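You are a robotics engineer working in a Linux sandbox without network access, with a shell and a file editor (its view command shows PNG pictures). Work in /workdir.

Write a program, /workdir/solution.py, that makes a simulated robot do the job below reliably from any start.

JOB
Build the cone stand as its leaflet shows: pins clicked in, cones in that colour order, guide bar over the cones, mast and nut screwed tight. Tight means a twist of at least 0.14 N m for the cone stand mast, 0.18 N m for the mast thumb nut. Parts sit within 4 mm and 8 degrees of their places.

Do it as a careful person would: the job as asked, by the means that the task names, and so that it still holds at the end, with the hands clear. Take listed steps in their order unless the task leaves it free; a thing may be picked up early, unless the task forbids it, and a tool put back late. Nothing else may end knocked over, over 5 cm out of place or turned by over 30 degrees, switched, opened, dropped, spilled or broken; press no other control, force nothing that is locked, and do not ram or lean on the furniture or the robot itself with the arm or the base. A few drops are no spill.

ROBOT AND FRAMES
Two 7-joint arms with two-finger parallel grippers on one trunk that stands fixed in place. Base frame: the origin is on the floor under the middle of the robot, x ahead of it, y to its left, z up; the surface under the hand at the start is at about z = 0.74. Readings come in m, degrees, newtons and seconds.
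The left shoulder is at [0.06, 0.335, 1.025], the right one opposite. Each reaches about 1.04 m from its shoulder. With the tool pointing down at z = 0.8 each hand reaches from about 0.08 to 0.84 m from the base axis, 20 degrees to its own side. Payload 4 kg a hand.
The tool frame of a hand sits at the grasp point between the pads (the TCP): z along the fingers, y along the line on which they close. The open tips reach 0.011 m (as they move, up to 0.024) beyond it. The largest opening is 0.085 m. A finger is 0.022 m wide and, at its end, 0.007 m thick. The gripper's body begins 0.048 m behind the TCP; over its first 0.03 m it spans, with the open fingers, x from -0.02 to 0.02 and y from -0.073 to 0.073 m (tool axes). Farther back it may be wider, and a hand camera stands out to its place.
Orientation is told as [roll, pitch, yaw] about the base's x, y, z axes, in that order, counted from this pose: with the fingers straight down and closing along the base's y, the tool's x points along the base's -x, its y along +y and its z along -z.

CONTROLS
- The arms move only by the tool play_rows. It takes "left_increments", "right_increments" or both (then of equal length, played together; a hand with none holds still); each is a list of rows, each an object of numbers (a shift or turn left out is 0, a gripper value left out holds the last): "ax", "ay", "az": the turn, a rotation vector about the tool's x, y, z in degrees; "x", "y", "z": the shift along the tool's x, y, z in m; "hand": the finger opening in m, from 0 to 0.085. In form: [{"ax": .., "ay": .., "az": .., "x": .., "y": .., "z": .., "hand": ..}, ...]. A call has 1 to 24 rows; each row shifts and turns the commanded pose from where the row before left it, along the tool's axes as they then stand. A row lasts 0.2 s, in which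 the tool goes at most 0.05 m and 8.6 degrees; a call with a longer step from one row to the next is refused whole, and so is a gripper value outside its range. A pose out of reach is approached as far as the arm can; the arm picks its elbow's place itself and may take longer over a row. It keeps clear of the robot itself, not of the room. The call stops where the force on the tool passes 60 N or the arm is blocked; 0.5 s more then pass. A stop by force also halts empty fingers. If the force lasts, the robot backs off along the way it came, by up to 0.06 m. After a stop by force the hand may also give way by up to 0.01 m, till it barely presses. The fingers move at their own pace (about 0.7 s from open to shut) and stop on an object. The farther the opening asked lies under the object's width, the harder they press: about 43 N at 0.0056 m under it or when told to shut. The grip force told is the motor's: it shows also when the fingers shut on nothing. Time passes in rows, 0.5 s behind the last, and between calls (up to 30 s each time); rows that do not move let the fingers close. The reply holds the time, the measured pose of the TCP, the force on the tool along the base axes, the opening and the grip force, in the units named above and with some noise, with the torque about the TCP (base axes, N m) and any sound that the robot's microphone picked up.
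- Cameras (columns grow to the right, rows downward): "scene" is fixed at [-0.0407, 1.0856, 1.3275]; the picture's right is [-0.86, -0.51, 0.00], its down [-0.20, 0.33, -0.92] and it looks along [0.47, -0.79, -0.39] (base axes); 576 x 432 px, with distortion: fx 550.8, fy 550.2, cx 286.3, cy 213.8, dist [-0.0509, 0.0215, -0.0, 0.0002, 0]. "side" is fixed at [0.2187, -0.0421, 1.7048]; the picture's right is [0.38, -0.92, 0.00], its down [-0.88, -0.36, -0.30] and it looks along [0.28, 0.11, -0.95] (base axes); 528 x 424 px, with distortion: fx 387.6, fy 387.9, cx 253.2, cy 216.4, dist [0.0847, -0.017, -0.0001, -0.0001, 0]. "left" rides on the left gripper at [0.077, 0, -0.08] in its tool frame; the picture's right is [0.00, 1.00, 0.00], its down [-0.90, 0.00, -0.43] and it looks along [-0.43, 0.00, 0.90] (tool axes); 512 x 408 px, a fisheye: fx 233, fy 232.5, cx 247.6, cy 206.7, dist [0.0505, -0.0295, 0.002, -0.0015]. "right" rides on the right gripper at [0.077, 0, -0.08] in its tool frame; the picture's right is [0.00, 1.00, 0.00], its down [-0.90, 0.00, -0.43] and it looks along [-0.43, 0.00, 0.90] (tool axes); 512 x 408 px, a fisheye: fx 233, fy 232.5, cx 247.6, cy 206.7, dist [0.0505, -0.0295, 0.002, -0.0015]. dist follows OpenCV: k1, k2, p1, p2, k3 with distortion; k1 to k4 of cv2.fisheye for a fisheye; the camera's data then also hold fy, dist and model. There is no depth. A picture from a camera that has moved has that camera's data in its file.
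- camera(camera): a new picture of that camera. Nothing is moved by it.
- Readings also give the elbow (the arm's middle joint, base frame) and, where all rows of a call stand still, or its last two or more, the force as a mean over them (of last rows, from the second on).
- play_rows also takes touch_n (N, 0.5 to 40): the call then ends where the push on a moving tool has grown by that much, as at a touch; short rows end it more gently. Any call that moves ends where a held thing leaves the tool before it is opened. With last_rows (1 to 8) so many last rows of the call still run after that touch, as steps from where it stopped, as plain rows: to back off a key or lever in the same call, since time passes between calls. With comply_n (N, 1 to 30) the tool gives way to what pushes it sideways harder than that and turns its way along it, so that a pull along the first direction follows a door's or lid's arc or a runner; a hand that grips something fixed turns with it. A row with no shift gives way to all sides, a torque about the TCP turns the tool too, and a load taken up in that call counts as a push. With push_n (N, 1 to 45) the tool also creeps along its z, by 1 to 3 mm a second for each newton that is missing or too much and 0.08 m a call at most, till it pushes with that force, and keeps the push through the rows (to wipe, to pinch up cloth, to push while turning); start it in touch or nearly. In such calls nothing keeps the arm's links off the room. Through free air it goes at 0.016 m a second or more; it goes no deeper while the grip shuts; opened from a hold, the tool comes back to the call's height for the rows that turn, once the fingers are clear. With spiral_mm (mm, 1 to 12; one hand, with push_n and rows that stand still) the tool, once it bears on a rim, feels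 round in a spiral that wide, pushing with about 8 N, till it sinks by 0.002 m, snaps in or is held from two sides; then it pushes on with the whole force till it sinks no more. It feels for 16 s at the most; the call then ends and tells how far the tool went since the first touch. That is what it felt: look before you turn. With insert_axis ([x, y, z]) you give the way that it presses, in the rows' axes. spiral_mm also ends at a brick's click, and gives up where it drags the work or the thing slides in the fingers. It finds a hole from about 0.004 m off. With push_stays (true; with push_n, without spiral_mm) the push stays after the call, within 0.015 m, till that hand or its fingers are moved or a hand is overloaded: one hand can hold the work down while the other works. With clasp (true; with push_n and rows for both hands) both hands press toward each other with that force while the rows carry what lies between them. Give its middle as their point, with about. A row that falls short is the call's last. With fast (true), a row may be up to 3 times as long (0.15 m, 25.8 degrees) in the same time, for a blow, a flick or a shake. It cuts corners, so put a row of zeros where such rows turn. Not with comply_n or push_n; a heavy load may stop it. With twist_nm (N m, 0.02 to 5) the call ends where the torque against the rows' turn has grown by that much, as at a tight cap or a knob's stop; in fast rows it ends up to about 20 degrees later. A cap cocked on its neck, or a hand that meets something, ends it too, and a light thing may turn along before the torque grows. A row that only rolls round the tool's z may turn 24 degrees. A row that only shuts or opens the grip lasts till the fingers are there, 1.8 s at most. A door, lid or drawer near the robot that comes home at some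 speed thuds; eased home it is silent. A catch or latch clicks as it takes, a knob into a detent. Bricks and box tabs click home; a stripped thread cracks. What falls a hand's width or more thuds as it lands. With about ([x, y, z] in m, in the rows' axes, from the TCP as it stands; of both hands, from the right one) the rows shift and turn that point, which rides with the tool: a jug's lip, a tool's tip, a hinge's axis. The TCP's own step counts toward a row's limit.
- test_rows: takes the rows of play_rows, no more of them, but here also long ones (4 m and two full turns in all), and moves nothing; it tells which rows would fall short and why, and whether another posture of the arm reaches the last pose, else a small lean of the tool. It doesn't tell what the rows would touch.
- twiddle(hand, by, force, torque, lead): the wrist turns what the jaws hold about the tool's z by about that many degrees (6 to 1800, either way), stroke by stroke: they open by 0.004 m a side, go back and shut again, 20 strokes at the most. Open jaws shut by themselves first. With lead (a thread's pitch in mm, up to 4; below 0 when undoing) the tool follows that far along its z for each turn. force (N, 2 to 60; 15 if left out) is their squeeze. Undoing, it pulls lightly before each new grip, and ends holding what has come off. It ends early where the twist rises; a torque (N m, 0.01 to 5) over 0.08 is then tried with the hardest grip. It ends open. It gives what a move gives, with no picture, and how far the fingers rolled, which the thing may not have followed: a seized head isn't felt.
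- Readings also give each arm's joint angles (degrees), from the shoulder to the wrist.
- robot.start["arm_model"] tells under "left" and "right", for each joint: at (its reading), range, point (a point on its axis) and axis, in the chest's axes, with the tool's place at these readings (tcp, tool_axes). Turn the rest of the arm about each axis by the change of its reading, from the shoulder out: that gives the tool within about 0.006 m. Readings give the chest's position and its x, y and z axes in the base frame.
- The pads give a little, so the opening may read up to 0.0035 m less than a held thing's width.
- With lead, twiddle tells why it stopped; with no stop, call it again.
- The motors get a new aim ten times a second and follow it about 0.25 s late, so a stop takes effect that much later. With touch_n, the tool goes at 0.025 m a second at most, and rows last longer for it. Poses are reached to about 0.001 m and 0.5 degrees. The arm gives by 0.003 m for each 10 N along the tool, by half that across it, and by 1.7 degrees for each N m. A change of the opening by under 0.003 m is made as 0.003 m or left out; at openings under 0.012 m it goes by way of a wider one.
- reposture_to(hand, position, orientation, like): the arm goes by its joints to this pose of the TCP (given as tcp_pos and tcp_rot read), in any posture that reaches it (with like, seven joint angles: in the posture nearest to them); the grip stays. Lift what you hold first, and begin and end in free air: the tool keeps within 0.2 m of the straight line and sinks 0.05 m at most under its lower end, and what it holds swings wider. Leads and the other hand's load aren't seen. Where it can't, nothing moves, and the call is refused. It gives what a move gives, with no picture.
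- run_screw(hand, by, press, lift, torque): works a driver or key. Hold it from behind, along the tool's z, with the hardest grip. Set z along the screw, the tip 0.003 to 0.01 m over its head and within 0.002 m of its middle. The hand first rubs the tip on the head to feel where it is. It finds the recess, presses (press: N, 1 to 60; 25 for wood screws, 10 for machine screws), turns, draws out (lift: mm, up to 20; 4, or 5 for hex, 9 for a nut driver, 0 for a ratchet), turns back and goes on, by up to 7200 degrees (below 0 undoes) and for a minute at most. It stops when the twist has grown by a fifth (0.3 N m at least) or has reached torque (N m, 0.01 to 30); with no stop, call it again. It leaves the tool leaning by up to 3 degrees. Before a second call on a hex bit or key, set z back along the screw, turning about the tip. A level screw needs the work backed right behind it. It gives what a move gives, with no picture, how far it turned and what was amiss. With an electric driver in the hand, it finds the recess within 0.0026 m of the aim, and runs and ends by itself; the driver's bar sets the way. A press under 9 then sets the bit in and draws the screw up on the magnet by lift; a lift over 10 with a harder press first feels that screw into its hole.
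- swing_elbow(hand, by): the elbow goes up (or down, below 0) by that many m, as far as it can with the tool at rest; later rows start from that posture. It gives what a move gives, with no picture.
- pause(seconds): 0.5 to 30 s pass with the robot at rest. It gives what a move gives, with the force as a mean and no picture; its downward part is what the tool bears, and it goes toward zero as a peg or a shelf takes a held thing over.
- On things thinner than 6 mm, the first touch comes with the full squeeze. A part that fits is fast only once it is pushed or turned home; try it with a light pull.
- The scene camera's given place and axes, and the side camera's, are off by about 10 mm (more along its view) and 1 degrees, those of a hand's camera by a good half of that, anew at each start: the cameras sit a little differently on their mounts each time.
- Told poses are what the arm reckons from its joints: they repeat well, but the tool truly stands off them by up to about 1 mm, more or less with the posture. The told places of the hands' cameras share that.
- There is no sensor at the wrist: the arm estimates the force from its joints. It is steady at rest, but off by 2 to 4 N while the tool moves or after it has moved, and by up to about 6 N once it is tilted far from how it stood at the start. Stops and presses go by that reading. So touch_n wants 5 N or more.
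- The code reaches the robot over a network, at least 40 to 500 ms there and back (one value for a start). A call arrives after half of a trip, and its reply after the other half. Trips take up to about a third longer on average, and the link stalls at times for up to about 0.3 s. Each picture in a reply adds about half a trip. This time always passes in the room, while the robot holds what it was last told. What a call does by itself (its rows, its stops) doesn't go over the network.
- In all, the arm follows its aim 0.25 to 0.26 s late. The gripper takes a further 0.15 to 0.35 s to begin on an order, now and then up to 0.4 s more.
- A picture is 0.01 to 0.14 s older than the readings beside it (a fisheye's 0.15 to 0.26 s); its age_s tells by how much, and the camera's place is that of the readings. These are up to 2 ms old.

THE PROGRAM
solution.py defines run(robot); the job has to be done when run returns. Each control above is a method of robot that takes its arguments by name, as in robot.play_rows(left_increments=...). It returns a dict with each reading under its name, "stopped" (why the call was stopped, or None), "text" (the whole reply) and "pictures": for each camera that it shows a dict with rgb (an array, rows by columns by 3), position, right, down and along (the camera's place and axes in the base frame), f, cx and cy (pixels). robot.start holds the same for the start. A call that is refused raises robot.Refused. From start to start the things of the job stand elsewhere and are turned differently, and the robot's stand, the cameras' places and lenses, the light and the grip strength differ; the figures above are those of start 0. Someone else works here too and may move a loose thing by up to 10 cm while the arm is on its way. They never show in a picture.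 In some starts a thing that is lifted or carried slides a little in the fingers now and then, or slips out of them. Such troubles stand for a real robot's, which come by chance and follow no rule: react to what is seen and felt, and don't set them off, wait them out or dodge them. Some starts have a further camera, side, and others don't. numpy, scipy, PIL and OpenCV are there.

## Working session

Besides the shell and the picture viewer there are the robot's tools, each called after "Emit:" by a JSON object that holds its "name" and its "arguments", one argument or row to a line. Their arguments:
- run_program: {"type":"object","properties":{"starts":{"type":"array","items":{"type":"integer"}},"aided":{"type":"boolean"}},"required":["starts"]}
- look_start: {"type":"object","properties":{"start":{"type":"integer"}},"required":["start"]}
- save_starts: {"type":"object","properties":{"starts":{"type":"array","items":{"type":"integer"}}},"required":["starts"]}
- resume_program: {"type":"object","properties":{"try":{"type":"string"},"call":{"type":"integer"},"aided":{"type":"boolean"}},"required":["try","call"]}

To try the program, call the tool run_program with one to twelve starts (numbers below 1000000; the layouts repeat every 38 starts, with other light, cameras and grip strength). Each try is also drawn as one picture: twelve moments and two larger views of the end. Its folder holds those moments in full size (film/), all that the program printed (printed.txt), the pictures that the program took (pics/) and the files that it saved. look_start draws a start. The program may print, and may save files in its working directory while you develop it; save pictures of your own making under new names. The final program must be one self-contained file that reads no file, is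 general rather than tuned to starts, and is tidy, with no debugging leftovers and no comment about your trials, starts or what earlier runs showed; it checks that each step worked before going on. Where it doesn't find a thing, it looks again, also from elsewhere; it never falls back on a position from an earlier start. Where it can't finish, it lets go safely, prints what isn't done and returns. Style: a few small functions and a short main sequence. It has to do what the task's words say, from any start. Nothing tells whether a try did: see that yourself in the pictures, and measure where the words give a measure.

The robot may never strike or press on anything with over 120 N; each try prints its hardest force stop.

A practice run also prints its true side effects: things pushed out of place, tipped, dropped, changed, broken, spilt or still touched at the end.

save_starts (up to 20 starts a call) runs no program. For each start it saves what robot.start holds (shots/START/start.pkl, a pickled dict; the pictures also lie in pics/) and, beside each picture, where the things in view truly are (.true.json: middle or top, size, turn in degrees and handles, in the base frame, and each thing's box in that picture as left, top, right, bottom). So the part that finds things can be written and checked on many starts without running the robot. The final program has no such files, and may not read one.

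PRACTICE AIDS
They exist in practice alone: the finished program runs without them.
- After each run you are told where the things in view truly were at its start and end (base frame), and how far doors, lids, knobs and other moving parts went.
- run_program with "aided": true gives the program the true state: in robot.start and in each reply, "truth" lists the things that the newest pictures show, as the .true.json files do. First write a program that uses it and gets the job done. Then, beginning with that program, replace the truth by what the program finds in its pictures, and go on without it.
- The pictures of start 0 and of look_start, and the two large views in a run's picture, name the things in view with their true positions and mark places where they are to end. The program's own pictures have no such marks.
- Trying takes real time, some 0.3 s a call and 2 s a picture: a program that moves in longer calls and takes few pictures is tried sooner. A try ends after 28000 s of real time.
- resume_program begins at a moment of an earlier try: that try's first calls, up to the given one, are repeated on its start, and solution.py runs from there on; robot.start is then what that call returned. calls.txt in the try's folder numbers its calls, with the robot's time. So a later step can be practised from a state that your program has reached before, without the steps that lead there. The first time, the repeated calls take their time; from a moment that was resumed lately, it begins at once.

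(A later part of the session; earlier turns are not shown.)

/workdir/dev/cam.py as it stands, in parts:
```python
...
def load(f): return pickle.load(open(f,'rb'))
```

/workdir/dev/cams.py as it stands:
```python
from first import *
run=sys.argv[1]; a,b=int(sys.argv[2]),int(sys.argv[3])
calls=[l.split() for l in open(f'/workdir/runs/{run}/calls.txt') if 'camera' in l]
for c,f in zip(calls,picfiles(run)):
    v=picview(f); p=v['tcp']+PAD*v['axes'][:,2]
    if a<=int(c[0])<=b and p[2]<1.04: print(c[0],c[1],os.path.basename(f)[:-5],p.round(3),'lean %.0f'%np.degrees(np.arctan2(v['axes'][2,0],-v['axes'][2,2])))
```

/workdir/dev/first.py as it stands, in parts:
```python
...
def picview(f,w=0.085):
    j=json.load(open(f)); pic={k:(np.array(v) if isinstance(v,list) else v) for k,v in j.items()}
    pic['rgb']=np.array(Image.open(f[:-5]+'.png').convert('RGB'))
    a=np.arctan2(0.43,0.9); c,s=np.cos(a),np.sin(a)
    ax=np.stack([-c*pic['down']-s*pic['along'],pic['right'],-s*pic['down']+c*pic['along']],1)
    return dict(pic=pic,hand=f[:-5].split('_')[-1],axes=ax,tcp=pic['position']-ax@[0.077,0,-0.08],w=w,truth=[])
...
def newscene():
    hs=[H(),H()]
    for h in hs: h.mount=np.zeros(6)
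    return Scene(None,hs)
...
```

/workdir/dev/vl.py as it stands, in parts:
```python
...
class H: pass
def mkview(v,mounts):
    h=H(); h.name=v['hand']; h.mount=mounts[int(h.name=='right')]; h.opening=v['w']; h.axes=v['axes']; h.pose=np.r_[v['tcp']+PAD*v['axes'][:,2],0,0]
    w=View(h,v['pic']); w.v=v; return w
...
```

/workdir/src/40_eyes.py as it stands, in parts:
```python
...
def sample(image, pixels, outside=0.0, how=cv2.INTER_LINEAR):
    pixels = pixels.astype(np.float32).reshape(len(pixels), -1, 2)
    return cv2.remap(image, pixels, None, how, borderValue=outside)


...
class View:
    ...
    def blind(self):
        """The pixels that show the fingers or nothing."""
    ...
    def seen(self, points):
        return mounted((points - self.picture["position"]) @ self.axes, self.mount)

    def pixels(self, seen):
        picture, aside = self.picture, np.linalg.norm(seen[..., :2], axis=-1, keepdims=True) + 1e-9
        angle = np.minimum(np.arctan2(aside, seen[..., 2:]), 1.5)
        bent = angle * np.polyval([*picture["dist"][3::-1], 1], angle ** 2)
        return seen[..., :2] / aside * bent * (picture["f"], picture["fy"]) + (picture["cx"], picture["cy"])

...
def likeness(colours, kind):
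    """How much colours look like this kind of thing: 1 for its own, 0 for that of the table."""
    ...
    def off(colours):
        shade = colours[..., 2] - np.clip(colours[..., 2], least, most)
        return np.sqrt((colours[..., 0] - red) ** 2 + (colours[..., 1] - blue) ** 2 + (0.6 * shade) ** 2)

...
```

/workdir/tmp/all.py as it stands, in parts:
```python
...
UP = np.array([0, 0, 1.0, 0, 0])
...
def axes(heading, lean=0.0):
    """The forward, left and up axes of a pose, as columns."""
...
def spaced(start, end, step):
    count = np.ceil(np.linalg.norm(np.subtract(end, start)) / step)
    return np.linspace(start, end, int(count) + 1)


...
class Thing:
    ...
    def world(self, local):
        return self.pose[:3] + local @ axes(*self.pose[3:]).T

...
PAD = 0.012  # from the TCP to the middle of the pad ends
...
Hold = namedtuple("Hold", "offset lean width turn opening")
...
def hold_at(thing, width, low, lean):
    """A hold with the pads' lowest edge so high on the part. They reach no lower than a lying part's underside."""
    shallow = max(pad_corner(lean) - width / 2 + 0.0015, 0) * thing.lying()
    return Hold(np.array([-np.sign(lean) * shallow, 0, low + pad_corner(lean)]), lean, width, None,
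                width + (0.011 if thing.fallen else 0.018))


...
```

```bash
cd /workdir && cat src/45_scene.py src/50_plan.py src/90_dev.py; cat dev/held2.py; cat dev/first.py; cat dev/sum.sh
```

```text
# ---------------------------------------------------------------- keeping track

class Scene:
    """What is known of the things on the table."""

    def __init__(self, robot, hands):
        self.robot, self.mounts = robot, [hand.mount for hand in hands]
        self.things = [Thing(kind) for kind in ("base", "block", *SCENERY, *COLOURS, *["holder"] * 3, "bar", "nut")]
        self.base, self.block, self.leaflet = self.things[:3]
        self.things += [Thing(kind, seat=(self.block, seat)) for kind, seats in BLOCK_SEATS.items() for seat in seats]
        self.table, self.cone_order = 0, COLOURS

    def look(self, hand, label=None):
        hand.play([{}])
        reply = self.robot.camera(camera=hand.name)
        record(self, hand, reply, label)  # dev
        return View(hand, reply["pictures"][hand.name])

    def known(self, but=None):
        return [thing for thing in self.things if thing is not but and not thing.root().lost]

    def loose(self):
        return [thing for thing in self.known() if thing.kind not in SCENERY and not thing.seat and not thing.held]

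    def fitted(self, kind):
        return next(thing for thing in self.things if thing.kind == kind and thing.root() is self.base)

    def next_part(self, kind):
        """The part of this kind to fit next: one that has fallen, else the nearest."""
        return min((thing for thing in self.known() if thing.kind == kind and thing.root() is not self.base),
                   key=lambda thing: np.linalg.norm(thing.pose[:2] - self.base.pose[:2] * [0.6, 1]) - thing.fallen)

    def seat(self, thing, seat):
        thing.seat, thing.fallen = (self.base, seat), False
        self.settle()

    def settle(self):
        for thing in self.things:
            if thing.seat:
                thing.pose = thing.seat[0].place(*thing.seat[1])

    def candidate(self, kind, views, z=0, lean=0, fallen=False):
        """The likeliest thing of this kind that isn't known yet, and what share of its outline is seen."""
        known, table, tried = self.known(), self.table, []
        for _ in range(4):
            thing = Thing(kind, (0, 0, TABLE + z, 0, lean))
            thing.fallen = fallen
            score = search(thing, views, known + [entry[2] for entry in tried], table)
            table = table * (np.linalg.norm(GRID - thing.pose[:2], axis=-1) > 0.012)
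            if fallen:
                prop_up(thing, views)
            _, (share,) = adjust([thing], views, known, (10, 6, 4, 3, 2), self.mounts if not known else ())
            tried.append((score, share, thing))
            note("   candidate", kind, fallen, round(score, 2), round(share, 2), thing.pose, error(thing))  # dev
            if share > 0.5 and score > 0.12:
                break
        score, share, thing = max(tried, key=lambda entry: entry[0] * entry[1])
        return share * (share > 0.35 and score > 0.08), thing

    def read_leaflet(self, views):
        """Finds the leaflet by its two dark pictures, and reads the order of the cones from it."""
        share, found = self.candidate("print", views, lean=LEAFLET_LEAN)
        spots = found.world(np.array(DRAWN_CONES))
        like = {colour: glance(views, spots, lambda colours: likeness(colours, colour)) for colour in COLOURS}
        note("   order", like)  # dev
        self.cone_order = max(permutations(COLOURS),
                              key=lambda order: sum(like[colour][i] for i, colour in enumerate(order)))
        found.pose[4] = 0
        return share, found

    def right_way_round(self, thing, views):
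        """Tells the ends of the base by its holes and those of the block by the mast's dark foot."""
        marks = [(*hole, 0.016) for hole in (MAST_HOLE, *PIN_HOLES)] if thing is self.base else [(0.07, 0, 0.04)]
        light = [glance(views, thing.world(np.multiply(marks, [way, way, 1])), lambda colours: colours[..., 2]).mean()
                 for way in (1, -1)]
        note("   ends", thing.kind, light)  # dev
        thing.pose[3] += 180 * (light[1] < light[0])

    def whereabouts(self, thing, views):
        """The best find for a part that was seen before: it may have been moved, or have fallen anywhere."""
        finds = [(0, None)]
        if thing.kind not in BLOCK_SEATS:
            share, found = self.candidate(thing.kind, views)
            found.fallen = share < 0.55
            finds.append((1.15 * share, found))
        if finds[-1][0] < 0.8:
            finds += [self.candidate(thing.kind, views, *attitude, fallen=True) for attitude in ATTITUDES[thing.kind]]
        return max(finds, key=lambda find: find[0])

    def locate(self, thing, views):
        if thing is self.leaflet:
            share, found = self.read_leaflet(views)
        elif thing.home is not None and thing.kind in ATTITUDES:
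            share, found = self.whereabouts(thing, views)
        else:
            share, found = self.candidate(thing.kind, views)
        if not share:
            return
        before, thing.pose, thing.fallen, thing.lost = thing.pose, found.pose, found.fallen, False
        if thing in (self.base, self.block) and thing.home is None:
            self.right_way_round(thing, views)
        elif thing in (self.base, self.block):
            thing.pose[3] = before[3] + (thing.pose[3] - before[3] + 90) % 180 - 90
        self.settle()
        for found in self.known():
            found.home = found.pose.copy() if found.home is None else found.home

    def missed(self, things, views):
        """Measures the things anew, and tells which of them are not where they should be seen."""
        counts, shares = adjust(things, views, self.known(), (3, 2)) if things else ([], [])
        note("   stock", [(t.kind, int(c), round(float(s), 2)) for t, c, s in zip(things, counts, shares) if s < 0.5])  # dev
        self.settle()
        return [thing for thing, count, share in zip(things, counts, shares) if count > 30 and share < 0.27]

    def take_stock(self, views):
        """Finds whatever is not where it was, and tells what couldn't be found."""
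        self.table = np.maximum(self.table, table_top(views))
        for thing in self.missed(self.loose(), views):
            thing.lost = True
        for thing in self.missed([thing for thing in self.known() if thing.seat and thing.root() is self.block], views):
            thing.seat, thing.lost = None, True
        for thing in self.things:
            if thing.lost and not thing.seat:
                self.locate(thing, views)
        return [thing for thing in self.things if thing.lost and not thing.seat and thing.kind != "frame"]

    def calibrate(self, views):
        adjust(self.loose(), views, self.known(), (4, 3, 2, 2), self.mounts)
        self.settle()

    def measure_fallen(self, thing, close, far):
        """Fits a fallen thing either way round, and keeps the way that suits the pictures and how it was laid."""
        views = close if len(close) > 3 else close + far
        ways, shares = [thing.pose, thing.flipped()][:1 + thing.lying()], []
        for thing.pose in ways:
            _, (share,) = adjust([thing], views, self.known(), (6, 4, 3, 2, 2))
            shares.append(share + 0.15 * thing.laid @ axes(*thing.pose[3:])[:, 2])
        thing.pose = ways[np.argmax(shares)]
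        note("   fallen", thing.kind, np.array(shares), thing.pose, error(thing))  # dev

    def confirm(self, view, target):
        """Measures the target anew, trusting one picture little for small shifts, and tells what isn't where it was."""
        near = [thing for thing in self.loose() if np.linalg.norm(thing.pose[:3] - view.picture["position"]) < 0.42]
        before = [thing.pose.copy() for thing in near]
        counts, shares = adjust(near, [view], self.known(), (5, 3, 2)) if near else ([], [])
        for thing, pose, count, share in zip(near, before, counts, shares):
            thing.lost = count > 30 and share < 0.15
            if thing is target or (share < 0.35 and count > 20): note("   see", thing.kind, thing is target, count, round(share, 2), (thing.pose - pose) * [1e3, 1e3, 1e3, 1, 1], error(thing))  # dev
            shift, seen = thing.pose - pose, thing is target and not thing.fallen and count >= 15 and share >= 0.3
            thing.pose = pose + seen * shift * np.clip(np.linalg.norm(shift[:2]) / 0.006, 0.3, 1)
        self.settle()
        return [thing for thing in near if thing.lost]


# ---------------------------------------------------------------- planning

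TRAVEL = 0.87  # height of the fingertips over all loose parts


def clearance(poses, balls, things):
    """Least distance from the balls, carried along to each pose, to the things."""
    centres = poses[..., None, :3] + balls[:, :3] @ np.swapaxes(tool_axes(poses), -1, -2)
    least = np.full(poses.shape[:-1], 0.06)
    for thing in things:
        span = 0.11 + 2 * abs(thing.slabs[:, :4]).max() + thing.height * thing.lying()
        low = centres[..., 2] - balls[:, 3] < thing.top() + 0.06
        near = low & (abs(centres[..., :2] - thing.pose[:2]).max(-1) < span)
        distances = np.ones(near.shape)
        distances[near] = thing.distance(centres[near])
        least = np.minimum(least, (distances - balls[:, 3]).min(-1))
    return least


def laden_balls(pose, opening, thing):
    """Balls that fill a hand at this pose and cover the thing that it carries, if any."""
    load = thing.world(thing.skin()) if thing else np.zeros((0, 3))
    return np.r_[hand_balls(opening), np.c_[(load - pose[:3]) @ tool_axes(pose), np.full(len(load), 0.002)]]


def crowding(clear):
    return (np.maximum(0.04 - clear, 0) / 0.12) ** 2


def waypoints(hand, ends):
    """Poses within the arm's reach by way of which it might go from one end to the other."""
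    random = np.random.default_rng(0)
    poses = [end + UP * rise for end in ends for rise in (0.02, 0.04, 0.08, 0.13, 0.2, 0.26)]
    poses += [end + np.r_[random.uniform([-0.2, -0.15, 0], [0.06, 0.15, 0.25]) * spread, 0, 0]
              for end in ends for spread in [0.4, 1, 1] * 20]
    poses += [np.r_[hand.shoulder[:2] * [1, 0.6] + [ahead, 0], 1.1, end[3], end[4] * share]
              for end in ends for ahead in (0.36, 0.5) for share in (0, 1)]
    return np.array(poses)[hand.strain(np.array(poses)) < 1]


def route(hand, start, goal, balls, things):
    """Poses that lead to the goal, short and well clear of the things; None if there is no way."""
    nodes, things = np.r_[[start, goal], waypoints(hand, (start, goal))], [*things, TABLE_TOP]
    room = clearance(nodes, balls, things)
    least, usable = min(0.008, room[:2].min() - 0.002), (room > 0.01) | (np.arange(len(nodes)) < 2)
    nodes, room = nodes[usable], room[usable]
    lengths = np.linalg.norm((nodes[:, None] - nodes) * [1, 1, 1, 0.002, 0.003], axis=-1)
    guesses = lengths + 0.05 + 3 * (crowding(room[:, None]) + crowding(room))
    costs = np.full(lengths.shape, np.nan)
    for tries in range(300):
        total, before = dijkstra(np.where(np.isnan(costs), guesses * (1 + tries / 40), costs), indices=0,
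                                 return_predecessors=True)
        if total[1] > 1000:
            break
        path = [1]
        while path[0] != 0:
            path.insert(0, before[path[0]])
        legs = [(a, b) for a, b in zip(path, path[1:]) if np.isnan(costs[a, b])]
        if not legs:
            return nodes[path[1:]]
        for a, b in legs:
            poses = np.linspace(nodes[a], nodes[b], int(lengths[a, b] / 0.012) + 3)[1:-1]
            clear = clearance(poses, balls, things)
            blocked = clear.min() < least or hand.strain(poses).max() > max(hand.strain(nodes[a]), 1) + 0.01
            costs[a, b] = 1000 * blocked + lengths[a, b] + 0.05 + crowding(clear).sum()
            if blocked:
                like = np.exp(-(lengths[a][:, None] ** 2 + lengths[b] ** 2) / 0.1 ** 2)
                guesses += 0.15 * like
    return None


def pad_corner(lean):
    """How far the lowest corner of a leaning pad lies under the middle of its end."""
    return 0.011 * (abs(np.cos(np.radians(lean))) + abs(np.sin(np.radians(lean))))


def hold_at(thing, width, low, lean):
    """A hold with the pads' lowest edge so high on the part. They reach no lower than a lying part's underside."""
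    shallow = max(pad_corner(lean) - width / 2 + 0.0015, 0) * thing.lying()
    return Hold(np.array([-np.sign(lean) * shallow, 0, low + pad_corner(lean)]), lean, width, None,
                width + (0.011 if thing.fallen else 0.018))


def bar_hold(on_stem, lean, turn):
    """A hold on the guide bar's hub or stem."""
    ahead, width = (0.033 * np.cos(np.radians(turn)), 0.012) if on_stem else (0, 0.021)
    return Hold(np.array([ahead, 0, 0.001 + pad_corner(lean)]), lean, width, turn, width + 0.018)


def hand_pose(pose, hold, heading):
    """Where a hand with this hold and heading is while the part has the given pose."""
    tilt = pose[4] * np.cos(np.radians(pose[3] - heading))
    x, y, z = pose[:3] + axes(heading, tilt) @ hold.offset
    return np.array([x, y, max(z, TABLE + 0.001 + pad_corner(hold.lean + tilt)), heading, hold.lean + tilt])


def over(thing, pose):
    """How far a hand at this pose has to rise to be clear of the thing between its fingers."""
    return thing.top() + pad_corner(pose[4]) + 0.01 - pose[2]


def rate_headings(hand, thing, hold, rise, things):
    """Headings at which the hand can hold the thing and rise from there, each with a cost."""
    if hold.turn is not None:
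        headings = (thing.pose[3] + hold.turn) % 360 + np.array([-360, 0])
    elif thing.lying():
        headings = thing.pose[3] % 180 + np.array([-360, -180, 0, 180])
    else:
        headings = np.arange(-240, 241, 10.0)
    poses = np.array([hand_pose(thing.pose, hold, heading) for heading in headings])
    rise = max(rise, over(thing, poses[0]))
    columns = poses[:, None] + spaced(0, rise, 0.02)[:, None] * UP
    strain = hand.strain(columns).max(1)
    usable = (strain < 1) & (-52 < poses[:, 4]) & (poses[:, 4] < 70)
    columns, balls = columns[usable], hand_balls(hold.opening)
    clear = np.min([clearance(columns, balls, things), clearance(columns, balls[PAD_BALLS:], [thing]) + 0.01,
                    clearance(columns, balls[PAD_BALLS:], [TABLE_TOP]) * 2], axis=(0, 2))
    costs = (np.maximum(0.025 - clear, 0) / 0.008) ** 2 + 1.5 * strain[usable] ** 8
    return headings[usable], np.where(clear > (0 if thing.fallen else 0.004), costs, np.inf)


def holds(thing):
    """The ways to hold a thing as it stands or lies, each with a cost."""
    if thing.kind == "bar":
        return [(cost + 3 * on_stem, bar_hold(on_stem, lean, turn))
                for lean, cost in LEANS.items() for on_stem in range(1 + thing.fallen) for turn in (0, 180)]
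    leans = STEEP_LEANS if thing.lying() else {-40: 0, 55: 4} if thing.kind == "mast" else LEANS
    return [(cost + 1.5 * rank, hold_at(thing, width, low, lean)) for lean, cost in leans.items()
            for rank, (width, low) in enumerate((LYING_GRIPS if thing.lying() else GRIPS)[thing.kind])]


def grasps(hands, thing, others, tried=()):
    """Yields each (least cost, hand, hold, headings, their costs) with which the thing can be taken, best first."""
    options = [(cost + 3 * tried.count((hand, hold.lean)), hand, hold) for cost, hold in holds(thing) for hand in hands]
    for least, hand, hold in sorted(options, key=lambda option: option[0]):
        headings, costs = rate_headings(hand, thing, hold, 0.04, others)
        if (costs < np.inf).any():
            yield least, hand, hold, headings, least + costs


def plan_transfer(thing, takes, goal, rise, others):
    """The best (cost, hand, hold, heading) of the grasps to take the thing to the goal; cost inf if there is none."""
    plans = []
    for least, hand, hold, headings, costs in takes:
        if sum(plan[0] < least for plan in plans) > 2:
            break
        puts, put_costs = rate_headings(hand, Thing(thing.kind, goal), hold, rise, others)
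        costs = costs[:, None] + put_costs + abs(headings[:, None] - puts) / 200
        if (costs < np.inf).any():
            i, j = np.unravel_index(costs.argmin(), costs.shape)
            plans.append((costs.min(), hand, hold, headings[i], hand_pose(goal, hold, puts[j]) + rise * UP))
    for cost, hand, hold, heading, end in sorted(plans, key=lambda plan: plan[0])[:6]:
        start = hand_pose(thing.pose, hold, heading)
        if route(hand, start + 0.04 * UP, end, laden_balls(start, hold.width, thing), others) is not None:
            return cost, hand, hold, heading
    return np.inf, None, None, None


def free_spots(thing, attitude, others):
    """Poses with this (z, heading, lean) at empty places among the kit's parts, the roomiest and handiest first."""
    hull = cv2.convexHull(np.float32([other.home[:2] for other in [thing, *others] if other.kind not in SCENERY]))
    skin = Thing(thing.kind, (0, 0, *attitude)).world(thing.skin())
    corners = skin[np.r_[skin.argmin(0)[:2], skin.argmax(0)[:2]], :2]
    spots = np.array([(x, y, 0, 0, 0) for x in np.arange(0.3, 0.9, 0.02) for y in np.arange(-0.5, 0.5, 0.02)
                      if all(cv2.pointPolygonTest(hull, (x + dx, y + dy), True) > -0.04 for dx, dy in corners)])
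    room = clearance(spots, np.c_[skin * [1, -1, -1], np.zeros(len(skin))], others)
    chosen = []
    for i in np.argsort(np.linalg.norm(spots[:, :2] - (0.55, 0), axis=1) - 4 * room):
        if room[i] > 0.02 and all(np.linalg.norm(spots[i, :2] - spot[:2]) > 0.055 for spot in chosen):
            chosen.append(spots[i] + (0, 0, *attitude))
    return chosen


def plan_relay(hands, thing, takes, goal, rise, others):
    """A good (cost, spot, plan to there) to take a thing to the goal by way of a spot on the table.

    A fallen thing may be stood up there, or only be turned so that it can be stood up next.
    """
    best, stands = (np.inf, None, None), thing.kind not in BLOCK_SEATS
    if not takes:
        return best
    spots = free_spots(thing, (TABLE, goal[3], 0), others)[:14] if stands else []
    if thing.lying():
        z, lean = LYING[thing.kind]
        turned = [free_spots(thing, (TABLE + z, heading, lean), others)[:5] for heading in range(0, 360, 45)]
        spots += [row[rank] for rank in range(5) for row in turned if rank < len(row)]
    for number, spot in enumerate(spots):
        there = Thing(thing.kind, spot)
        first = plan_transfer(thing, takes, spot, 0.06, others)
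        if first[0] < best[0]:
            stand_next = stands and there.lying()
            ahead = (np.r_[spot[:2], TABLE, 0, 0], 0.06) if stand_next else (goal, rise)
            onward = plan_transfer(there, grasps(hands, there, others), *ahead, others)[0] + 15 * stand_next
            best = min(best, (first[0] + onward, spot, first[1:]), key=lambda relay: relay[0])
        if best[0] < min(take[4].min() for take in takes) + 2 + number:
            break
    return best


def push_stroke(hands, thing, way, length, others):
    """The best (hand, start, end) for shut fingers that push a thing so far along this way; None if there is none."""
    points, balls, across = thing.world(core(thing.slabs)), hand_balls(0), np.cross(UP[:3], way)
    middle, strokes = points.mean(0), []
    behind = ((middle - points) @ way)[abs((middle - points) @ across) < 0.02].max() + 0.022
    down, along = spaced(0.06, 0, 0.015)[:, None] * UP, spaced(0, length + 0.02, 0.01)[:, None] * np.r_[way, 0, 0]
    for hand, lean, aside in product(hands, (0, 20, 35, 50), (0, 0.007, -0.007)):
        x, y, z = middle - way * behind + across * aside
        z = max(z - 0.01, points[:, 2].min() - 0.001, TABLE + 0.002) + pad_corner(lean)
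        starts = np.array([(x, y, z, heading, lean) for heading in hand.bearing(middle) + np.arange(-150, 151, 15)])
        paths = starts[:, None] + np.r_[down, along, along[-1] + down]
        paths = paths[hand.strain(paths).max(1) < 1]
        rooms = np.c_[clearance(paths, balls, others), clearance(paths[:, :len(down)], balls, [thing]),
                      clearance(paths, balls[PAD_BALLS:], [TABLE_TOP])].min(1)
        strokes += [(min(room, 0.006) - abs(aside) / 3 - lean / 3e4, hand, path[len(down)], path[-1])
                    for room, path in zip(rooms, paths) if room > 0.001]
    return max(strokes, key=lambda stroke: stroke[0])[1:] if strokes else None


def plan_push(hands, thing, others):
    """A stroke that pushes a fallen thing, which no hand can take where it is, to a place where one can."""
    points = thing.world(core(thing.slabs))
    for length, turn in product((0.025, 0.05, 0.08, 0.12), (0, 180, 90, -90, 30, -30, 150, -150, 60, -60, 120, -120)):
        way = axes(thing.pose[3] + turn)[:, 0]
        swept = points + spaced(0.005, length, 0.005)[:, None, None] * way
        moved = Thing(thing.kind, thing.pose + np.r_[way * length, 0, 0])
        if all(other.distance(swept).min() > 0 for other in others) and next(grasps(hands, moved, others), None):
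            stroke = push_stroke(hands, thing, way, length, others)
            if stroke:
                return stroke
    return None




# ---- development logging only
import pickle
np.set_printoptions(suppress=True,precision=3,linewidth=250)
NAMES={'cone stand base':'base','cone stand mast':'mast','spool pin':'pin','cone holder':'holder','hemming thread cone':'cone','thread guide bar':'bar','mast thumb nut':'nut','pin block':'block','cone stand leaflet':'leaflet'}
def true_pose(t):
    k=NAMES[t['name']]; p=np.array([*t['centre'][:2],t['foot_top_z'][0],t['yaw'],0],float)
    if k=='bar': p[:3]+=axes(p[3])@[0,0.0288,0]; p[3]-=90
    if k=='block': p[3]+=90
    if k=='leaflet': p[3]+=90; p[:3]+=axes(p[3])@[-0.0965,0,0]
    return k,p
class _D: n=0; t=0; log=None; truth=[]
def note(*a):
    _D.log=_D.log or open('log.txt','w'); print(f'[{_D.t:.0f}]',*a,file=_D.log,flush=True)
def _k(th): return 'cone' if th.kind in COLOURS else th.kind
def error(th):
    c=[t for t in _D.truth if NAMES[t['name']]==_k(th)] if th.kind!='print' else []
    if not c: return None
    if th.fallen:
        m=th.world(np.array([.0288*(th.kind=='bar'),0,th.height/2])); t=min(c,key=lambda t:np.linalg.norm(m-t['centre']))
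        return 'L',((m-t['centre'])*1e3).round(1).tolist(),'tilt',t['tilt']
    p=min((true_pose(t)[1] for t in c),key=lambda p:np.linalg.norm(p[:2]-th.pose[:2]))
    return ((th.pose[:2]-p[:2])*1e3).round(1).tolist()+[round(float((th.pose[3]-p[3]+180)%360-180),1)]*(th.kind in('base','bar','block','leaflet'))
def record(s,hand,r,label):
    _D.t=hand.reply['time']; pic=r['pictures'][hand.name]; truth=r.get('truth',[])
    pickle.dump(dict(pic=pic,hand=hand.name,tcp=hand.tcp,axes=hand.axes,pose=hand.pose,w=hand.opening,truth=truth,label=label,mounts=np.array(s.mounts),held=s.things.index(hand.held) if hand.held else None,hold=tuple(hand.hold or ()),lost=[t.root().lost for t in s.things],things=[(t.kind,t.pose.copy(),t.seat[0].kind if t.seat else None) for t in s.things]),open(f'v{_D.n:03d}.pkl','wb')); _D.n+=1
    _D.truth=[t for t in truth if t['name'] in NAMES]
    if hand.held:
        c=[t for t in _D.truth if NAMES[t['name']]==_k(hand.held)]
        if c:
            t=min(c,key=lambda t:np.linalg.norm(np.array(t['centre'])-hand.pose[:3])); m=hand.held.world(np.array([.0288*(hand.held.kind=='bar'),0,hand.held.height/2]))
            note(f'v{_D.n-1} {label} {hand.held.kind}: off',np.round((np.array(t['centre'])-m)@axes(hand.pose[3])*1000,1),'tilt',t['tilt'],'w',hand.opening)
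    elif label.startswith(('fitted','stroke','square')):
        note(f'v{_D.n-1}',label,' '.join(f"{NAMES[t['name']]}({t['centre'][0]},{t['centre'][1]},{t['foot_top_z'][0]} y{t['yaw']:.0f} t{t['tilt']})" for t in _D.truth if (np.hypot(*(t['centre'][:2]-hand.pose[:2]))<0.05 or 'base' in t['name'] or (t['tilt']>5 and 'leaf' not in t['name']))))
    elif label.startswith('confirm'): note(f'v{_D.n-1}',label)
from first import *
def fake(v,hold):
    h=H(); h.pose=v['pose']; h.held=Thing('mast'); h.hold=Hold(*hold); return h
rows=[]
for f,k,l,lean in load('/workdir/tmp/held.pkl'):
    if k!='mast' or lean>0: continue
    v=load(f); w=mkview(v,v['mounts']); h=fake(v,v['hold'])
    t0=time.time(); s,p,sc=mast_in_hand(w,h); dt=time.time()-t0
    t=[t for t in v['truth'] if 'mast' in t['name'] and 'nut' not in t['name']]
    th=Thing('mast',v['things'][v['held']][1]); off=(np.array(t[0]['centre'])-th.world(UP[:3]*th.height/2))@axes(h.pose[3])*1e3 if t else np.full(3,np.nan)
    rows.append((s*1e3,p,sc,-off[2],off[0],t[0]['tilt'] if t else -1))
    if abs(s*1e3+off[2])>3.5 or abs(p)>4 or sc<0.35: print(f[14:],l,np.round(rows[-1],2))
R=np.array(rows); print(len(R),'dt',dt,'slide err',(R[:,0]-R[:,3]).mean(),(R[:,0]-R[:,3]).std(),'pivot',R[:,1].mean(),R[:,1].std(),'score',np.percentile(R[:,2],[0,10,50]))
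for run,name,low in (('046_start141','096_right',0.041),('046_start144','100_left',0.041),('046_start144','100_left',0.048)):
    S=newscene(); S.mounts[0][5]=S.mounts[1][5]=0.013
    v=picview(f'/workdir/runs/{run}/pics/{name}.json',0.0096); ax=v['axes']
    v['pose']=np.r_[v['tcp']+PAD*ax[:,2],np.degrees(np.arctan2(ax[0,1],-ax[1,1])),np.degrees(np.arctan2(ax[2,0],-ax[2,2]))]
    print(run,v['pose'],mast_in_hand(mkview(v,S.mounts),fake(v,hold_at(Thing('mast'),0.01,low,-40))))
# caches the first survey of every start number: views' data and the scene found without the nut
from vl import *
import json,os,re
from PIL import Image
def picview(f,w=0.085):
    j=json.load(open(f)); pic={k:(np.array(v) if isinstance(v,list) else v) for k,v in j.items()}
    pic['rgb']=np.array(Image.open(f[:-5]+'.png').convert('RGB'))
    a=np.arctan2(0.43,0.9); c,s=np.cos(a),np.sin(a)
    ax=np.stack([-c*pic['down']-s*pic['along'],pic['right'],-s*pic['down']+c*pic['along']],1)
    return dict(pic=pic,hand=f[:-5].split('_')[-1],axes=ax,tcp=pic['position']-ax@[0.077,0,-0.08],w=w,truth=[])
def picfiles(run):
    return [f for f in sorted(glob.glob(f'/workdir/runs/{run}/pics/*.json'),key=lambda f:int(os.path.basename(f).split('_')[0])) if not os.path.basename(f).startswith('000')]
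def firstviews(run):
    if os.path.exists(f'/workdir/runs/{run}/v009.pkl'):
        vs=loadrun(run,('survey',))[:10]
        return vs if len(vs)==10 and not os.path.exists(f'/workdir/runs/{run}/resumed') else None
    fs=picfiles(run)
    return [picview(f) for f in fs[:10]] if len(fs)>=10 else None
def newscene():
    hs=[H(),H()]
    for h in hs: h.mount=np.zeros(6)
    return Scene(None,hs)
if __name__=='__main__':
    note=lambda *a:None
    import vl; vl.note=note
    os.makedirs('/workdir/tmp/first',exist_ok=True)
    runs={}
    for d in sorted(glob.glob('/workdir/runs/0*_start*')):
        r=os.path.basename(d); n=int(r.split('start')[1])
        if r[:3] in ('020','029','034','035','036','038','040','042','045','046','047','048'): runs[n]=r
    for i,(n,r) in enumerate(sorted(runs.items())):
        if i%2!=int(sys.argv[1]) or os.path.exists(f'/workdir/tmp/first/{n}.pkl'): continue
        vs=firstviews(r)
        if not vs: print(n,r,'none'); continue
        S=newscene(); views=[mkview(v,S.mounts) for v in vs]
        t0=time.time(); miss=S.take_stock(views)
        T=truths(vs)
        pickle.dump(dict(run=r,mounts=np.array(S.mounts),table=S.table,things=[(t.kind,t.pose,t.lost) for t in S.things],truth=T),open(f'/workdir/tmp/first/{n}.pkl','wb'))
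        print(n,r,[t.kind for t in miss],round(time.time()-t0,1),S.things[10].pose[:2],flush=True)
# sum.sh RUNPREFIX : short summary of logs
for d in /workdir/runs/$1*; do echo "== $(basename $d) $(tail -1 $d/calls.txt | cut -d' ' -f1-3) pecks=$(grep -c '] peck' $d/log.txt) spirals=$(grep -c '] spiral' $d/log.txt) untw=$(grep -c UNTWIST $d/log.txt) $(tail -n2 $d/printed.txt | cut -c1-200)"; grep -E 'SETBACK|HELD UP|STOPPED|relay| fallen|opening|set down' $d/log.txt | sed -E 's/ \[\[.*//; s/np.float64//g; s/([0-9]\.[0-9]{2})[0-9]{4,}/\1/g' | cut -c1-170 | head -${2:-12}; done
```

```bash
cd /workdir && sed -i 's/h.hold=Hold(\*hold)/h.hold=Hold(*(list(hold)+[0.03])[:5])/' dev/held2.py && cat py && cat dev/vl.py && ./py held2.py 2>&1 | tail -40
```

```text
#!/bin/sh
cd /workdir/dev; PYTHONPATH=/workdir/dev:$PYTHONPATH python "$@" 2>&1 | sed 's/np.float64//g; s/np.float32//g; s/np.int64//g'
import sys,glob,time,pickle; sys.path.insert(0,'/workdir'); sys.path.insert(0,'/workdir/dev')
import numpy as np
exec(''.join(open(f'/workdir/src/{n}.py').read() for n in ('10_head','20_things','30_hand','40_eyes','45_scene','50_plan')))
exec(open('/workdir/src/90_dev.py').read()); note=print
from cam import save,load
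np.set_printoptions(suppress=True,precision=3,linewidth=200)
class H: pass
def mkview(v,mounts):
    h=H(); h.name=v['hand']; h.mount=mounts[int(h.name=='right')]; h.opening=v['w']; h.axes=v['axes']; h.pose=np.r_[v['tcp']+PAD*v['axes'][:,2],0,0]
    w=View(h,v['pic']); w.v=v; return w
def loadrun(run,labels=('survey','calibrate')):
    out=[]
    for f in sorted(glob.glob(f'/workdir/runs/{run}/v*.pkl')):
        v=load(f); v['n']=int(f[-7:-4])
        if labels and v['label'] not in labels: break
        out.append(v)
    return out
def truths(vs):
    T=[]
    for v in vs:
        for t in v['truth']:
            if t['name'] in NAMES:
                k,p=true_pose(t)
                if not any(a==k and np.linalg.norm(q[:2]-p[:2])<0.02 for a,q in T): T.append((k,p))
    return T
def err(th,T):
    k='cone' if th.kind in COLOURS else 'leaflet' if th.kind=='print' else th.kind
    c=[p for a,p in T if a==k]
    if not c: return np.full(3,np.nan)
    p=min(c,key=lambda p:np.linalg.norm(p[:2]-th.pose[:2]))
    return np.r_[(th.pose[:2]-p[:2])*1000,(th.pose[3]-p[3]+90)%180-90 if k in('base','block','bar','leaflet') else 0]
def overlay(view,things,subjects=None,reach=2,sc=2,crop=None):
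    im=cv2.resize((255*(view.picture['rgb']/255.)**.75).astype(np.uint8),None,fx=sc,fy=sc,interpolation=cv2.INTER_CUBIC)
    cover=view.cover(things); b=cv2.resize(view.blind(),None,fx=sc,fy=sc); im[b>0]=im[b>0]//2+np.array([0,0,60],np.uint8)
    for i,t in enumerate(things):
        if t.kind not in TINTS or (subjects and t not in subjects): continue
        P,N,S=edges(view,cover,t,i+1,reach)
        for px,s in zip(view.pixels(view.seen(t.world(P))),S):
            u,r=np.round((px+.5)*sc-.5).astype(int)
            if 0<=u<im.shape[1] and 0<=r<im.shape[0]: im[r,u]=(0,255,0) if s>.5 else (255,0,255)
    if crop is not None:
        u,r=((view.pixels(view.seen(crop[0]))+.5)*sc).astype(int); h=crop[1]; im=np.pad(im,((h,h),(h,h),(0,0)))[max(r,0):max(r,0)+2*h,max(u,0):max(u,0)+2*h]; im=cv2.resize(im,(2*h,2*h))
    return im
DEV=True
def restore(v):
    """Scene as believed at recorded view v."""
    hs=[H(),H()]
    for h,m in zip(hs,v['mounts']): h.mount=m.copy()
    S=Scene(None,hs)
    for t,(k,p,seat),lost in zip(S.things,v['things'],v['lost']):
        t.pose=p.copy(); t.lost=lost; t.home=p.copy()
        if not seat: t.seat=None
        elif seat=='base': t.seat=(S.base,tuple(np.r_[S.base.local(p[:3]),-90]))
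    return S
def recorded(run,label,first=0,count=10):
    out=[]
    for f in sorted(glob.glob(f'/workdir/runs/{run}/v*.pkl'))[first:]:
        v=load(f); v['n']=int(f[-7:-4])
        if v['label']==label: out.append(v)
        elif out: break
        if len(out)==count: break
    return out
042_start114/v021.pkl lifted [-1.5  22.    0.7   0.41 -1.24  0.  ]
042_start114/v022.pkl confirm base [-1.5  22.    0.59  0.81 -1.44  0.  ]
042_start114/v023.pkl seated [-1.5  20.    0.55  0.31 -1.14  0.  ]
042_start115/v021.pkl lifted [-3.   19.    0.72  0.47 -0.73  0.  ]
042_start115/v022.pkl confirm base [-3.   20.    0.61 -0.42  0.58  0.  ]
042_start115/v023.pkl seated [-3.   19.    0.59  0.13  0.29  0.  ]
042_start116/v021.pkl lifted [-4.5  17.    0.73 -0.25  1.54  0.  ]
042_start116/v022.pkl confirm base [-4.5  17.    0.73 -0.19  1.39  0.  ]
042_start116/v023.pkl seated [-4.5  16.    0.6   0.21  0.81  0.  ]
042_start117/v021.pkl lifted [-4.5  16.    0.72  0.26 -1.29  0.  ]
042_start117/v022.pkl confirm base [-3.   12.    0.59  0.01 -0.6   0.  ]
042_start117/v023.pkl seated [-1.5  18.    0.56 -0.15 -0.94  0.  ]
042_start118/v021.pkl lifted [-4.5  22.    0.8   0.18  1.74  1.  ]
042_start118/v022.pkl confirm base [-4.5  15.    0.67 -0.34  1.59  0.  ]
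042_start118/v023.pkl seated [-4.5  13.    0.56  0.11  1.54  0.  ]
042_start119/v021.pkl lifted [-3.   21.    0.62  0.69  0.01  0.  ]
042_start119/v022.pkl confirm base [-1.5  11.    0.58 -0.    0.08  0.  ]
042_start119/v023.pkl seated [-3.   18.    0.59 -0.   -0.2   0.  ]
042_start120/v021.pkl lifted [-3.   11.    0.55 -0.26 -0.73  0.  ]
042_start120/v022.pkl confirm base [-3.   11.    0.65  0.3  -1.21  0.  ]
042_start120/v023.pkl seated [-4.5  15.    0.59 -0.07 -1.58  0.  ]
042_start121/v022.pkl confirm base [-1.5  11.    0.72 -0.13  0.7   0.  ]
042_start121/v023.pkl seated [-1.5  13.    0.62 -0.27  0.84  0.  ]
043_start103/v021.pkl lifted [-4.5  20.    0.63 -0.34  1.93  0.  ]
043_start103/v022.pkl confirm base [-3.   11.    0.65  0.33  1.19  0.  ]
043_start116/v021.pkl lifted [-4.5  22.    0.79 -0.32  1.61  1.  ]
043_start116/v022.pkl confirm base [-4.5  16.    0.69  0.07  1.22  0.  ]
043_start116/v023.pkl seated [-4.5  15.    0.63  0.11  1.16  0.  ]
043_start118/v021.pkl lifted [ 7.5  16.    0.64 15.3   1.62  0.  ]
043_start118/v022.pkl confirm base [12.    6.    0.65 15.7   1.54  0.  ]
043_start118/v028.pkl confirm base [10.5  10.    0.64 14.31 -0.07  1.  ]
043_start99/v021.pkl lifted [-1.5   9.    0.67  0.11  0.18  0.  ]
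043_start99/v022.pkl confirm base [ 0.    9.    0.67 -0.2   0.63  0.  ]
043_start99/v023.pkl seated [-1.5  19.    0.53  0.16  0.42  0.  ]
044_start118/v000.pkl confirm base [10.5   7.    0.69 15.32  1.61  0.  ]
044_start118/v001.pkl seated [10.5  10.    0.66 15.22  1.25  0.  ]
125 dt 0.1321101188659668 slide err -2.7360888932400704 1.4544799880256105 pivot 15.528 5.16383733283689 score [0.385 0.513 0.61 ]
046_start141 [   0.742    0.053    0.843 -130.018  -40.168] ((0.051000000000000004), (71.0), (0.42915702))
046_start144 [  0.682   0.158   0.845 100.19  -39.989] ((0.021), (-5.0), (0.53387433))
046_start144 [  0.682   0.158   0.845 100.19  -39.989] ((0.015), (-7.0), (0.53495723))
```

```bash
cd /workdir && cat dev/mont.py; ./py cams.py 046_start141 90 112 | head -20; ./py cams.py 046_start144 92 115 | head -20; ls runs/046_start141/pics | sed -n 20,45p | tr '\n' ' '; grep -n "" runs/046_start141/calls.txt | sed -n 84,112p | cut -c1-200
```

```text
import cv2,sys,numpy as np
ims=[cv2.resize(cv2.imread('/workdir/runs/'+sys.argv[1]+'/'+n+'.png'),(450,360),interpolation=cv2.INTER_AREA) for n in sys.argv[2:]]
while len(ims)%3: ims.append(0*ims[0])
cv2.imwrite('/workdir/tmp/m.png',np.vstack([np.hstack(ims[i:i+3]) for i in range(0,len(ims),3)]))
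93 166.5 112_left [0.743 0.053 1.002] lean 25
027_right.png 030_right.json 030_right.png 034_right.json 034_right.png 037_right.json 037_right.png 041_right.json 041_right.png 047_left.json 047_left.png 050_left.json 050_left.png 054_left.json 054_left.png 057_left.json 057_left.png 062_right.json 062_right.png 066_right.json 066_right.png 069_right.json 069_right.png 073_right.json 073_right.png 079_right.json 84:84 149.4 s play_rows
85:85 150.6 s play_rows
86:86 151.3 s play_rows
87:87 152.5 s play_rows
88:88 154.1 s play_rows
89:89 159.1 s play_rows
90:90 163.5 s play_rows
91:91 165.6 s play_rows
92:92 166.4 s play_rows
93:93 166.5 s camera
94:94 169.4 s play_rows
95:95 171.2 s play_rows
96:96 172.6 s play_rows
97:97 173.8 s play_rows
98:98 175.1 s play_rows
99:99 177.0 s play_rows
100:100 182.4 s play_rows
101:101 183.2 s play_rows
102:102 183.3 s camera
103:103 188.7 s play_rows
104:104 191.8 s play_rows
105:105 192.6 s play_rows
106:106 192.7 s camera
107:107 195.4 s play_rows
108:108 199.8 s reposture_to
109:109 202.7 s play_rows
110:110 204.3 s play_rows
111:111 204.3 s camera
112:112 206.2 s play_rows
```

```bash
cd /workdir && cat > dev/show1.py <<'EOF'
from first import *
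ims=[]
for f in ('042_start114/v020.pkl','042_start114/v021.pkl','042_start114/v022.pkl','042_start114/v023.pkl'):
    v=load('/workdir/runs/'+f); print(f,v['label'],v['pose'],v['hold']); ims.append(v['pic']['rgb'][...,::-1])
for run,name in (('046_start141','096_right'),('046_start144','100_left')):
    ims.append(cv2.imread(f'/workdir/runs/{run}/pics/{name}.png'))
ims=[cv2.resize(i,(512,408)) for i in ims]
cv2.imwrite('/workdir/tmp/m.png',np.vstack([np.hstack(ims[:3]),np.hstack(ims[3:])]))
EOF
./py show1.py
```

```text
042_start114/v020.pkl gripped [  0.729   0.086   0.813  90.007 -40.1  ] (array([ 0.   , -0.   ,  0.057]), (-40.00038672888774), 0.01, None, 0.027999999999999997)
042_start114/v021.pkl lifted [  0.728   0.085   0.852  89.993 -40.1  ] (array([ 0.   , -0.   ,  0.057]), (-40.00038672888774), 0.01, None, 0.027999999999999997)
042_start114/v022.pkl confirm base [  0.635   0.204   0.826  90.136 -40.1  ] (array([ 0.   , -0.   ,  0.057]), (-40.00038672888774), 0.01, None, 0.027999999999999997)
042_start114/v023.pkl seated [  0.635   0.205   0.808  90.136 -40.1  ] (array([ 0.   , -0.   ,  0.057]), (-40.00038672888774), 0.01, None, 0.027999999999999997)
```

View /workdir/tmp/m.png

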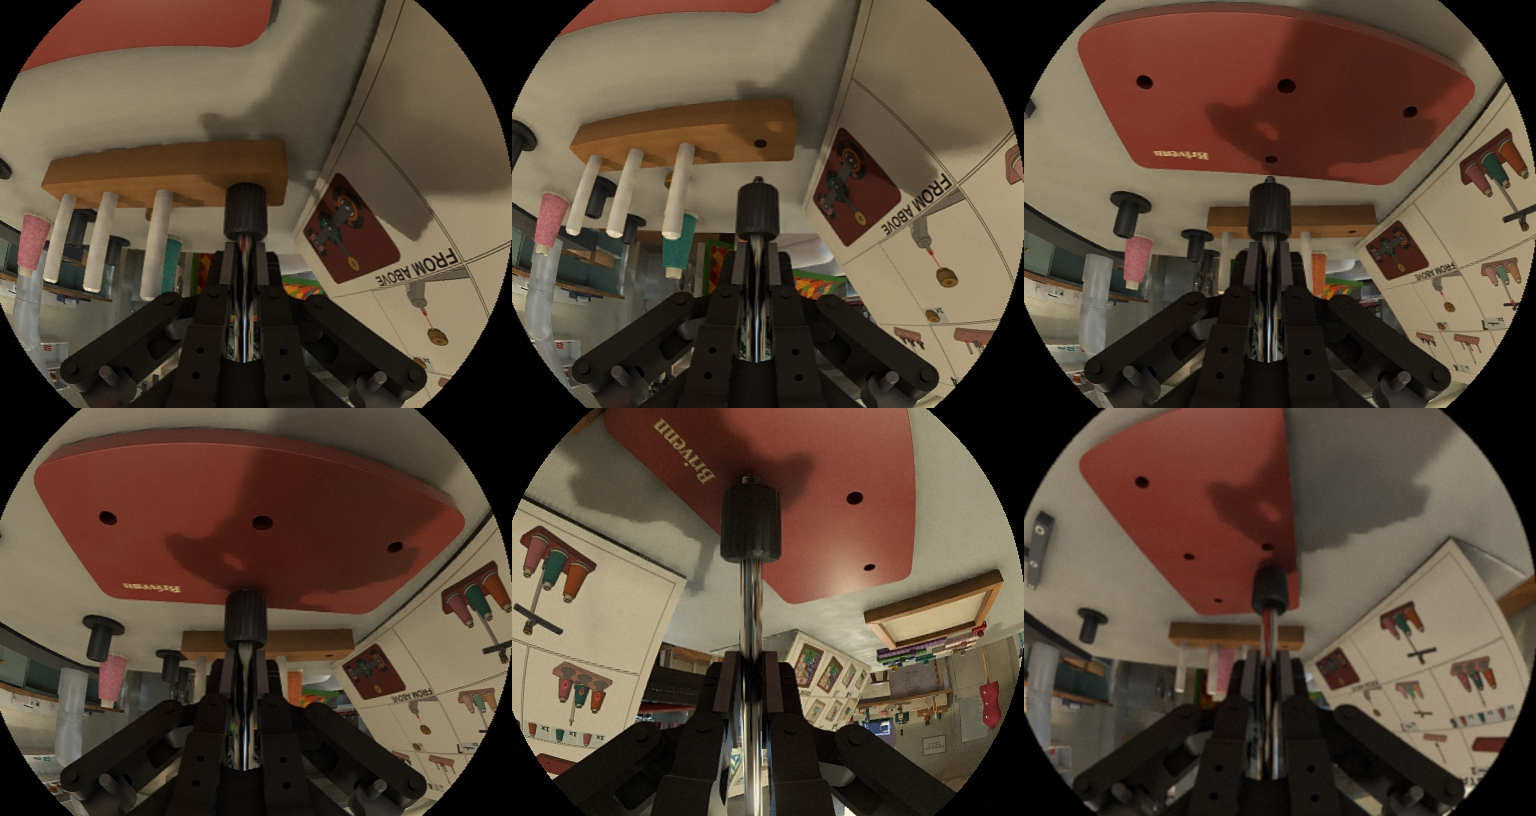

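```bash
cd /workdir && grep -A12 '"cone stand mast"' shots/0/*side*.true.json shots/0/pics/*side*.true.json 2>/dev/null | tr -d '\n ' | cut -c1-600; echo; cat > dev/held3.py <<'EOF'
from first import *
def fake(v,hold):
    h=H(); h.pose=v['pose']; h.held=Thing('mast'); h.hold=Hold(*(list(hold)+[0.03])[:5]); return h
def est(view, hand, radius, band, z0=0.012, z1=0.038, prior=0):
    sides = np.array([(0, side * radius, z) for side in (-1, 1) for z in spaced(z0 + 0.002, z1 - 0.002, 0.003)])
    ends = np.array([(x * radius, y * radius, z) for z in (z0, z1) for y in (-0.7, 0.7) for x in (-0.7, 0.7)])
    past = np.sign(ends[:, 2:] - (z0 + z1) / 2) * UP[:3] * 0.0015
    local = np.r_[sides * (1, 1-band, 1), sides * (1, 0.4, 1), ends - past, sides * (1, 1+band, 1), ends + past]
    slides, tilts = np.mgrid[-0.012:0.13:0.001, -80:81:2].reshape(2, -1)
    turned = axes(hand.pose[3], hand.pose[4] - hand.hold.lean + tilts)
    points = hand.pose[:3] + (local - hand.hold.offset - slides[:, None, None] * UP[:3]) @ np.swapaxes(turned, 1, 2)
    dark = np.where(view.blind(), np.float32(0.5), likeness(view.colours * (1, 1, 1, 0), "mast"))
    inside, beside, beyond = np.split(sample(dark, view.pixels(view.seen(points))), [-len(sides) - 8, -8], axis=1)
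    scores = inside.mean(1) - 0.6 * beside.mean(1) - 0.4 * beyond.reshape(-1, 4, 2).min(2).mean(1)
    best = (scores-prior*abs(tilts)).argmax()
    return slides[best], tilts[best], scores[best]
data=[]
for f,k,l,lean in load('/workdir/tmp/held.pkl'):
    if k!='mast' or lean>0: continue
    v=load(f); w=mkview(v,v['mounts']); h=fake(v,v['hold'])
    t=[t for t in v['truth'] if 'mast' in t['name'] and 'nut' not in t['name']]
    th=Thing('mast',v['things'][v['held']][1]); off=(np.array(t[0]['centre'])-th.world(UP[:3]*th.height/2))@axes(h.pose[3])*1e3 if t else np.full(3,np.nan)
    data.append((f,l,w,h,off))
print(t)
data=data[::2]
bad=[]
for run,name,low in (('046_start141','096_right',0.041),('046_start144','100_left',0.041)):
    S=newscene(); S.mounts[0][5]=S.mounts[1][5]=0.013
    v=picview(f'/workdir/runs/{run}/pics/{name}.json',0.0096); ax=v['axes']
    v['pose']=np.r_[v['tcp']+PAD*ax[:,2],np.degrees(np.arctan2(ax[0,1],-ax[1,1])),np.degrees(np.arctan2(ax[2,0],-ax[2,2]))]
    bad.append((mkview(v,S.mounts),fake(v,hold_at(Thing('mast'),0.01,low,-40))))
if __name__=='__main__':
  for radius in (0.012,0.0125,0.013):
    for band in (0.1,0.05):
        R=np.array([(*est(w,h,radius,band),off[2]) for f,l,w,h,off in data])
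        e=R[:,0]*1e3+R[:,3]
        print(radius,band,'slide',e.mean().round(1),e.std().round(1),'tilt',R[:,1].mean().round(1),R[:,1].std().round(1),R[:,1].min(),R[:,1].max(),'score',np.percentile(R[:,2],[0,50]),[np.round(est(w,h,radius,band),3) for w,h in bad],flush=True)
EOF
./py held3.py
```

```text
shots/0/pics/000_side.true.json:{"time_s":0.0,"things":[{"name":"conestandbase","centre":[0.64,0.242,0.748],"size":[0.206,0.115,0.016],"yaw":173.0,"tilt":0,"foot_top_z":[0.74,0.756],"box":[184,106,252,184]},{"name":"coneholder","centre":[0.504,-0.136,0.762],"size":[0.054,0.051,0.045],"yaw":-121.0,"tilt":0,"foot_top_z":[0.74,0.785],"box":[319,230,341,252]},{"name":"hemmingthreadcone","centre":[0.722,-0.131,0.789],"size":[0.054,0.051,0.098],"yaw":-26.0,"tilt":0,"foot_top_z":[0.74,0.838],"box":[345,147,371,177]},{"name":"coneholder","centre":[0.518,-0.015,0.762],"size":[0.054,0.051,0.045],"yaw":-

[{'name': 'cone stand mast', 'centre': [0.707, 0.306, 0.864], 'size': [0.026, 0.025, 0.226], 'yaw': -69.0, 'tilt': 0, 'foot_top_z': [0.751, 0.977]}]
0.012 0.1 slide -2.8 1.3 tilt 15.8 5.4 2.0 30.0 score [0.384 0.611] [array([ 0.052, 72.   ,  0.432]), array([ 0.023, -8.   ,  0.535])]
0.012 0.05 slide -2.5 1.5 tilt 18.4 9.9 4.0 58.0 score [0.29  0.505] [array([ 0.052, 72.   ,  0.376]), array([ 0.022, -6.   ,  0.452])]
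0.0125 0.1 slide -1.8 1.5 tilt 8.0 5.5 -6.0 26.0 score [0.381 0.626] [array([ 0.049, 68.   ,  0.441]), array([  0.024, -10.   ,   0.535])]
0.0125 0.05 slide -1.7 1.9 tilt 10.9 9.9 -8.0 56.0 score [0.285 0.515] [array([ 0.05 , 70.   ,  0.376]), array([ 0.022, -6.   ,  0.454])]
0.013 0.1 slide -0.4 1.9 tilt 1.6 4.2 -10.0 16.0 score [0.382 0.623] [array([ 0.049, 68.   ,  0.441]), array([  0.025, -12.   ,   0.531])]
0.013 0.05 slide -0.5 2.2 tilt 3.6 9.0 -14.0 52.0 score [0.28 0.52] [array([ 0.049, 68.   ,  0.385]), array([ 0.022, -6.   ,  0.458])]
```

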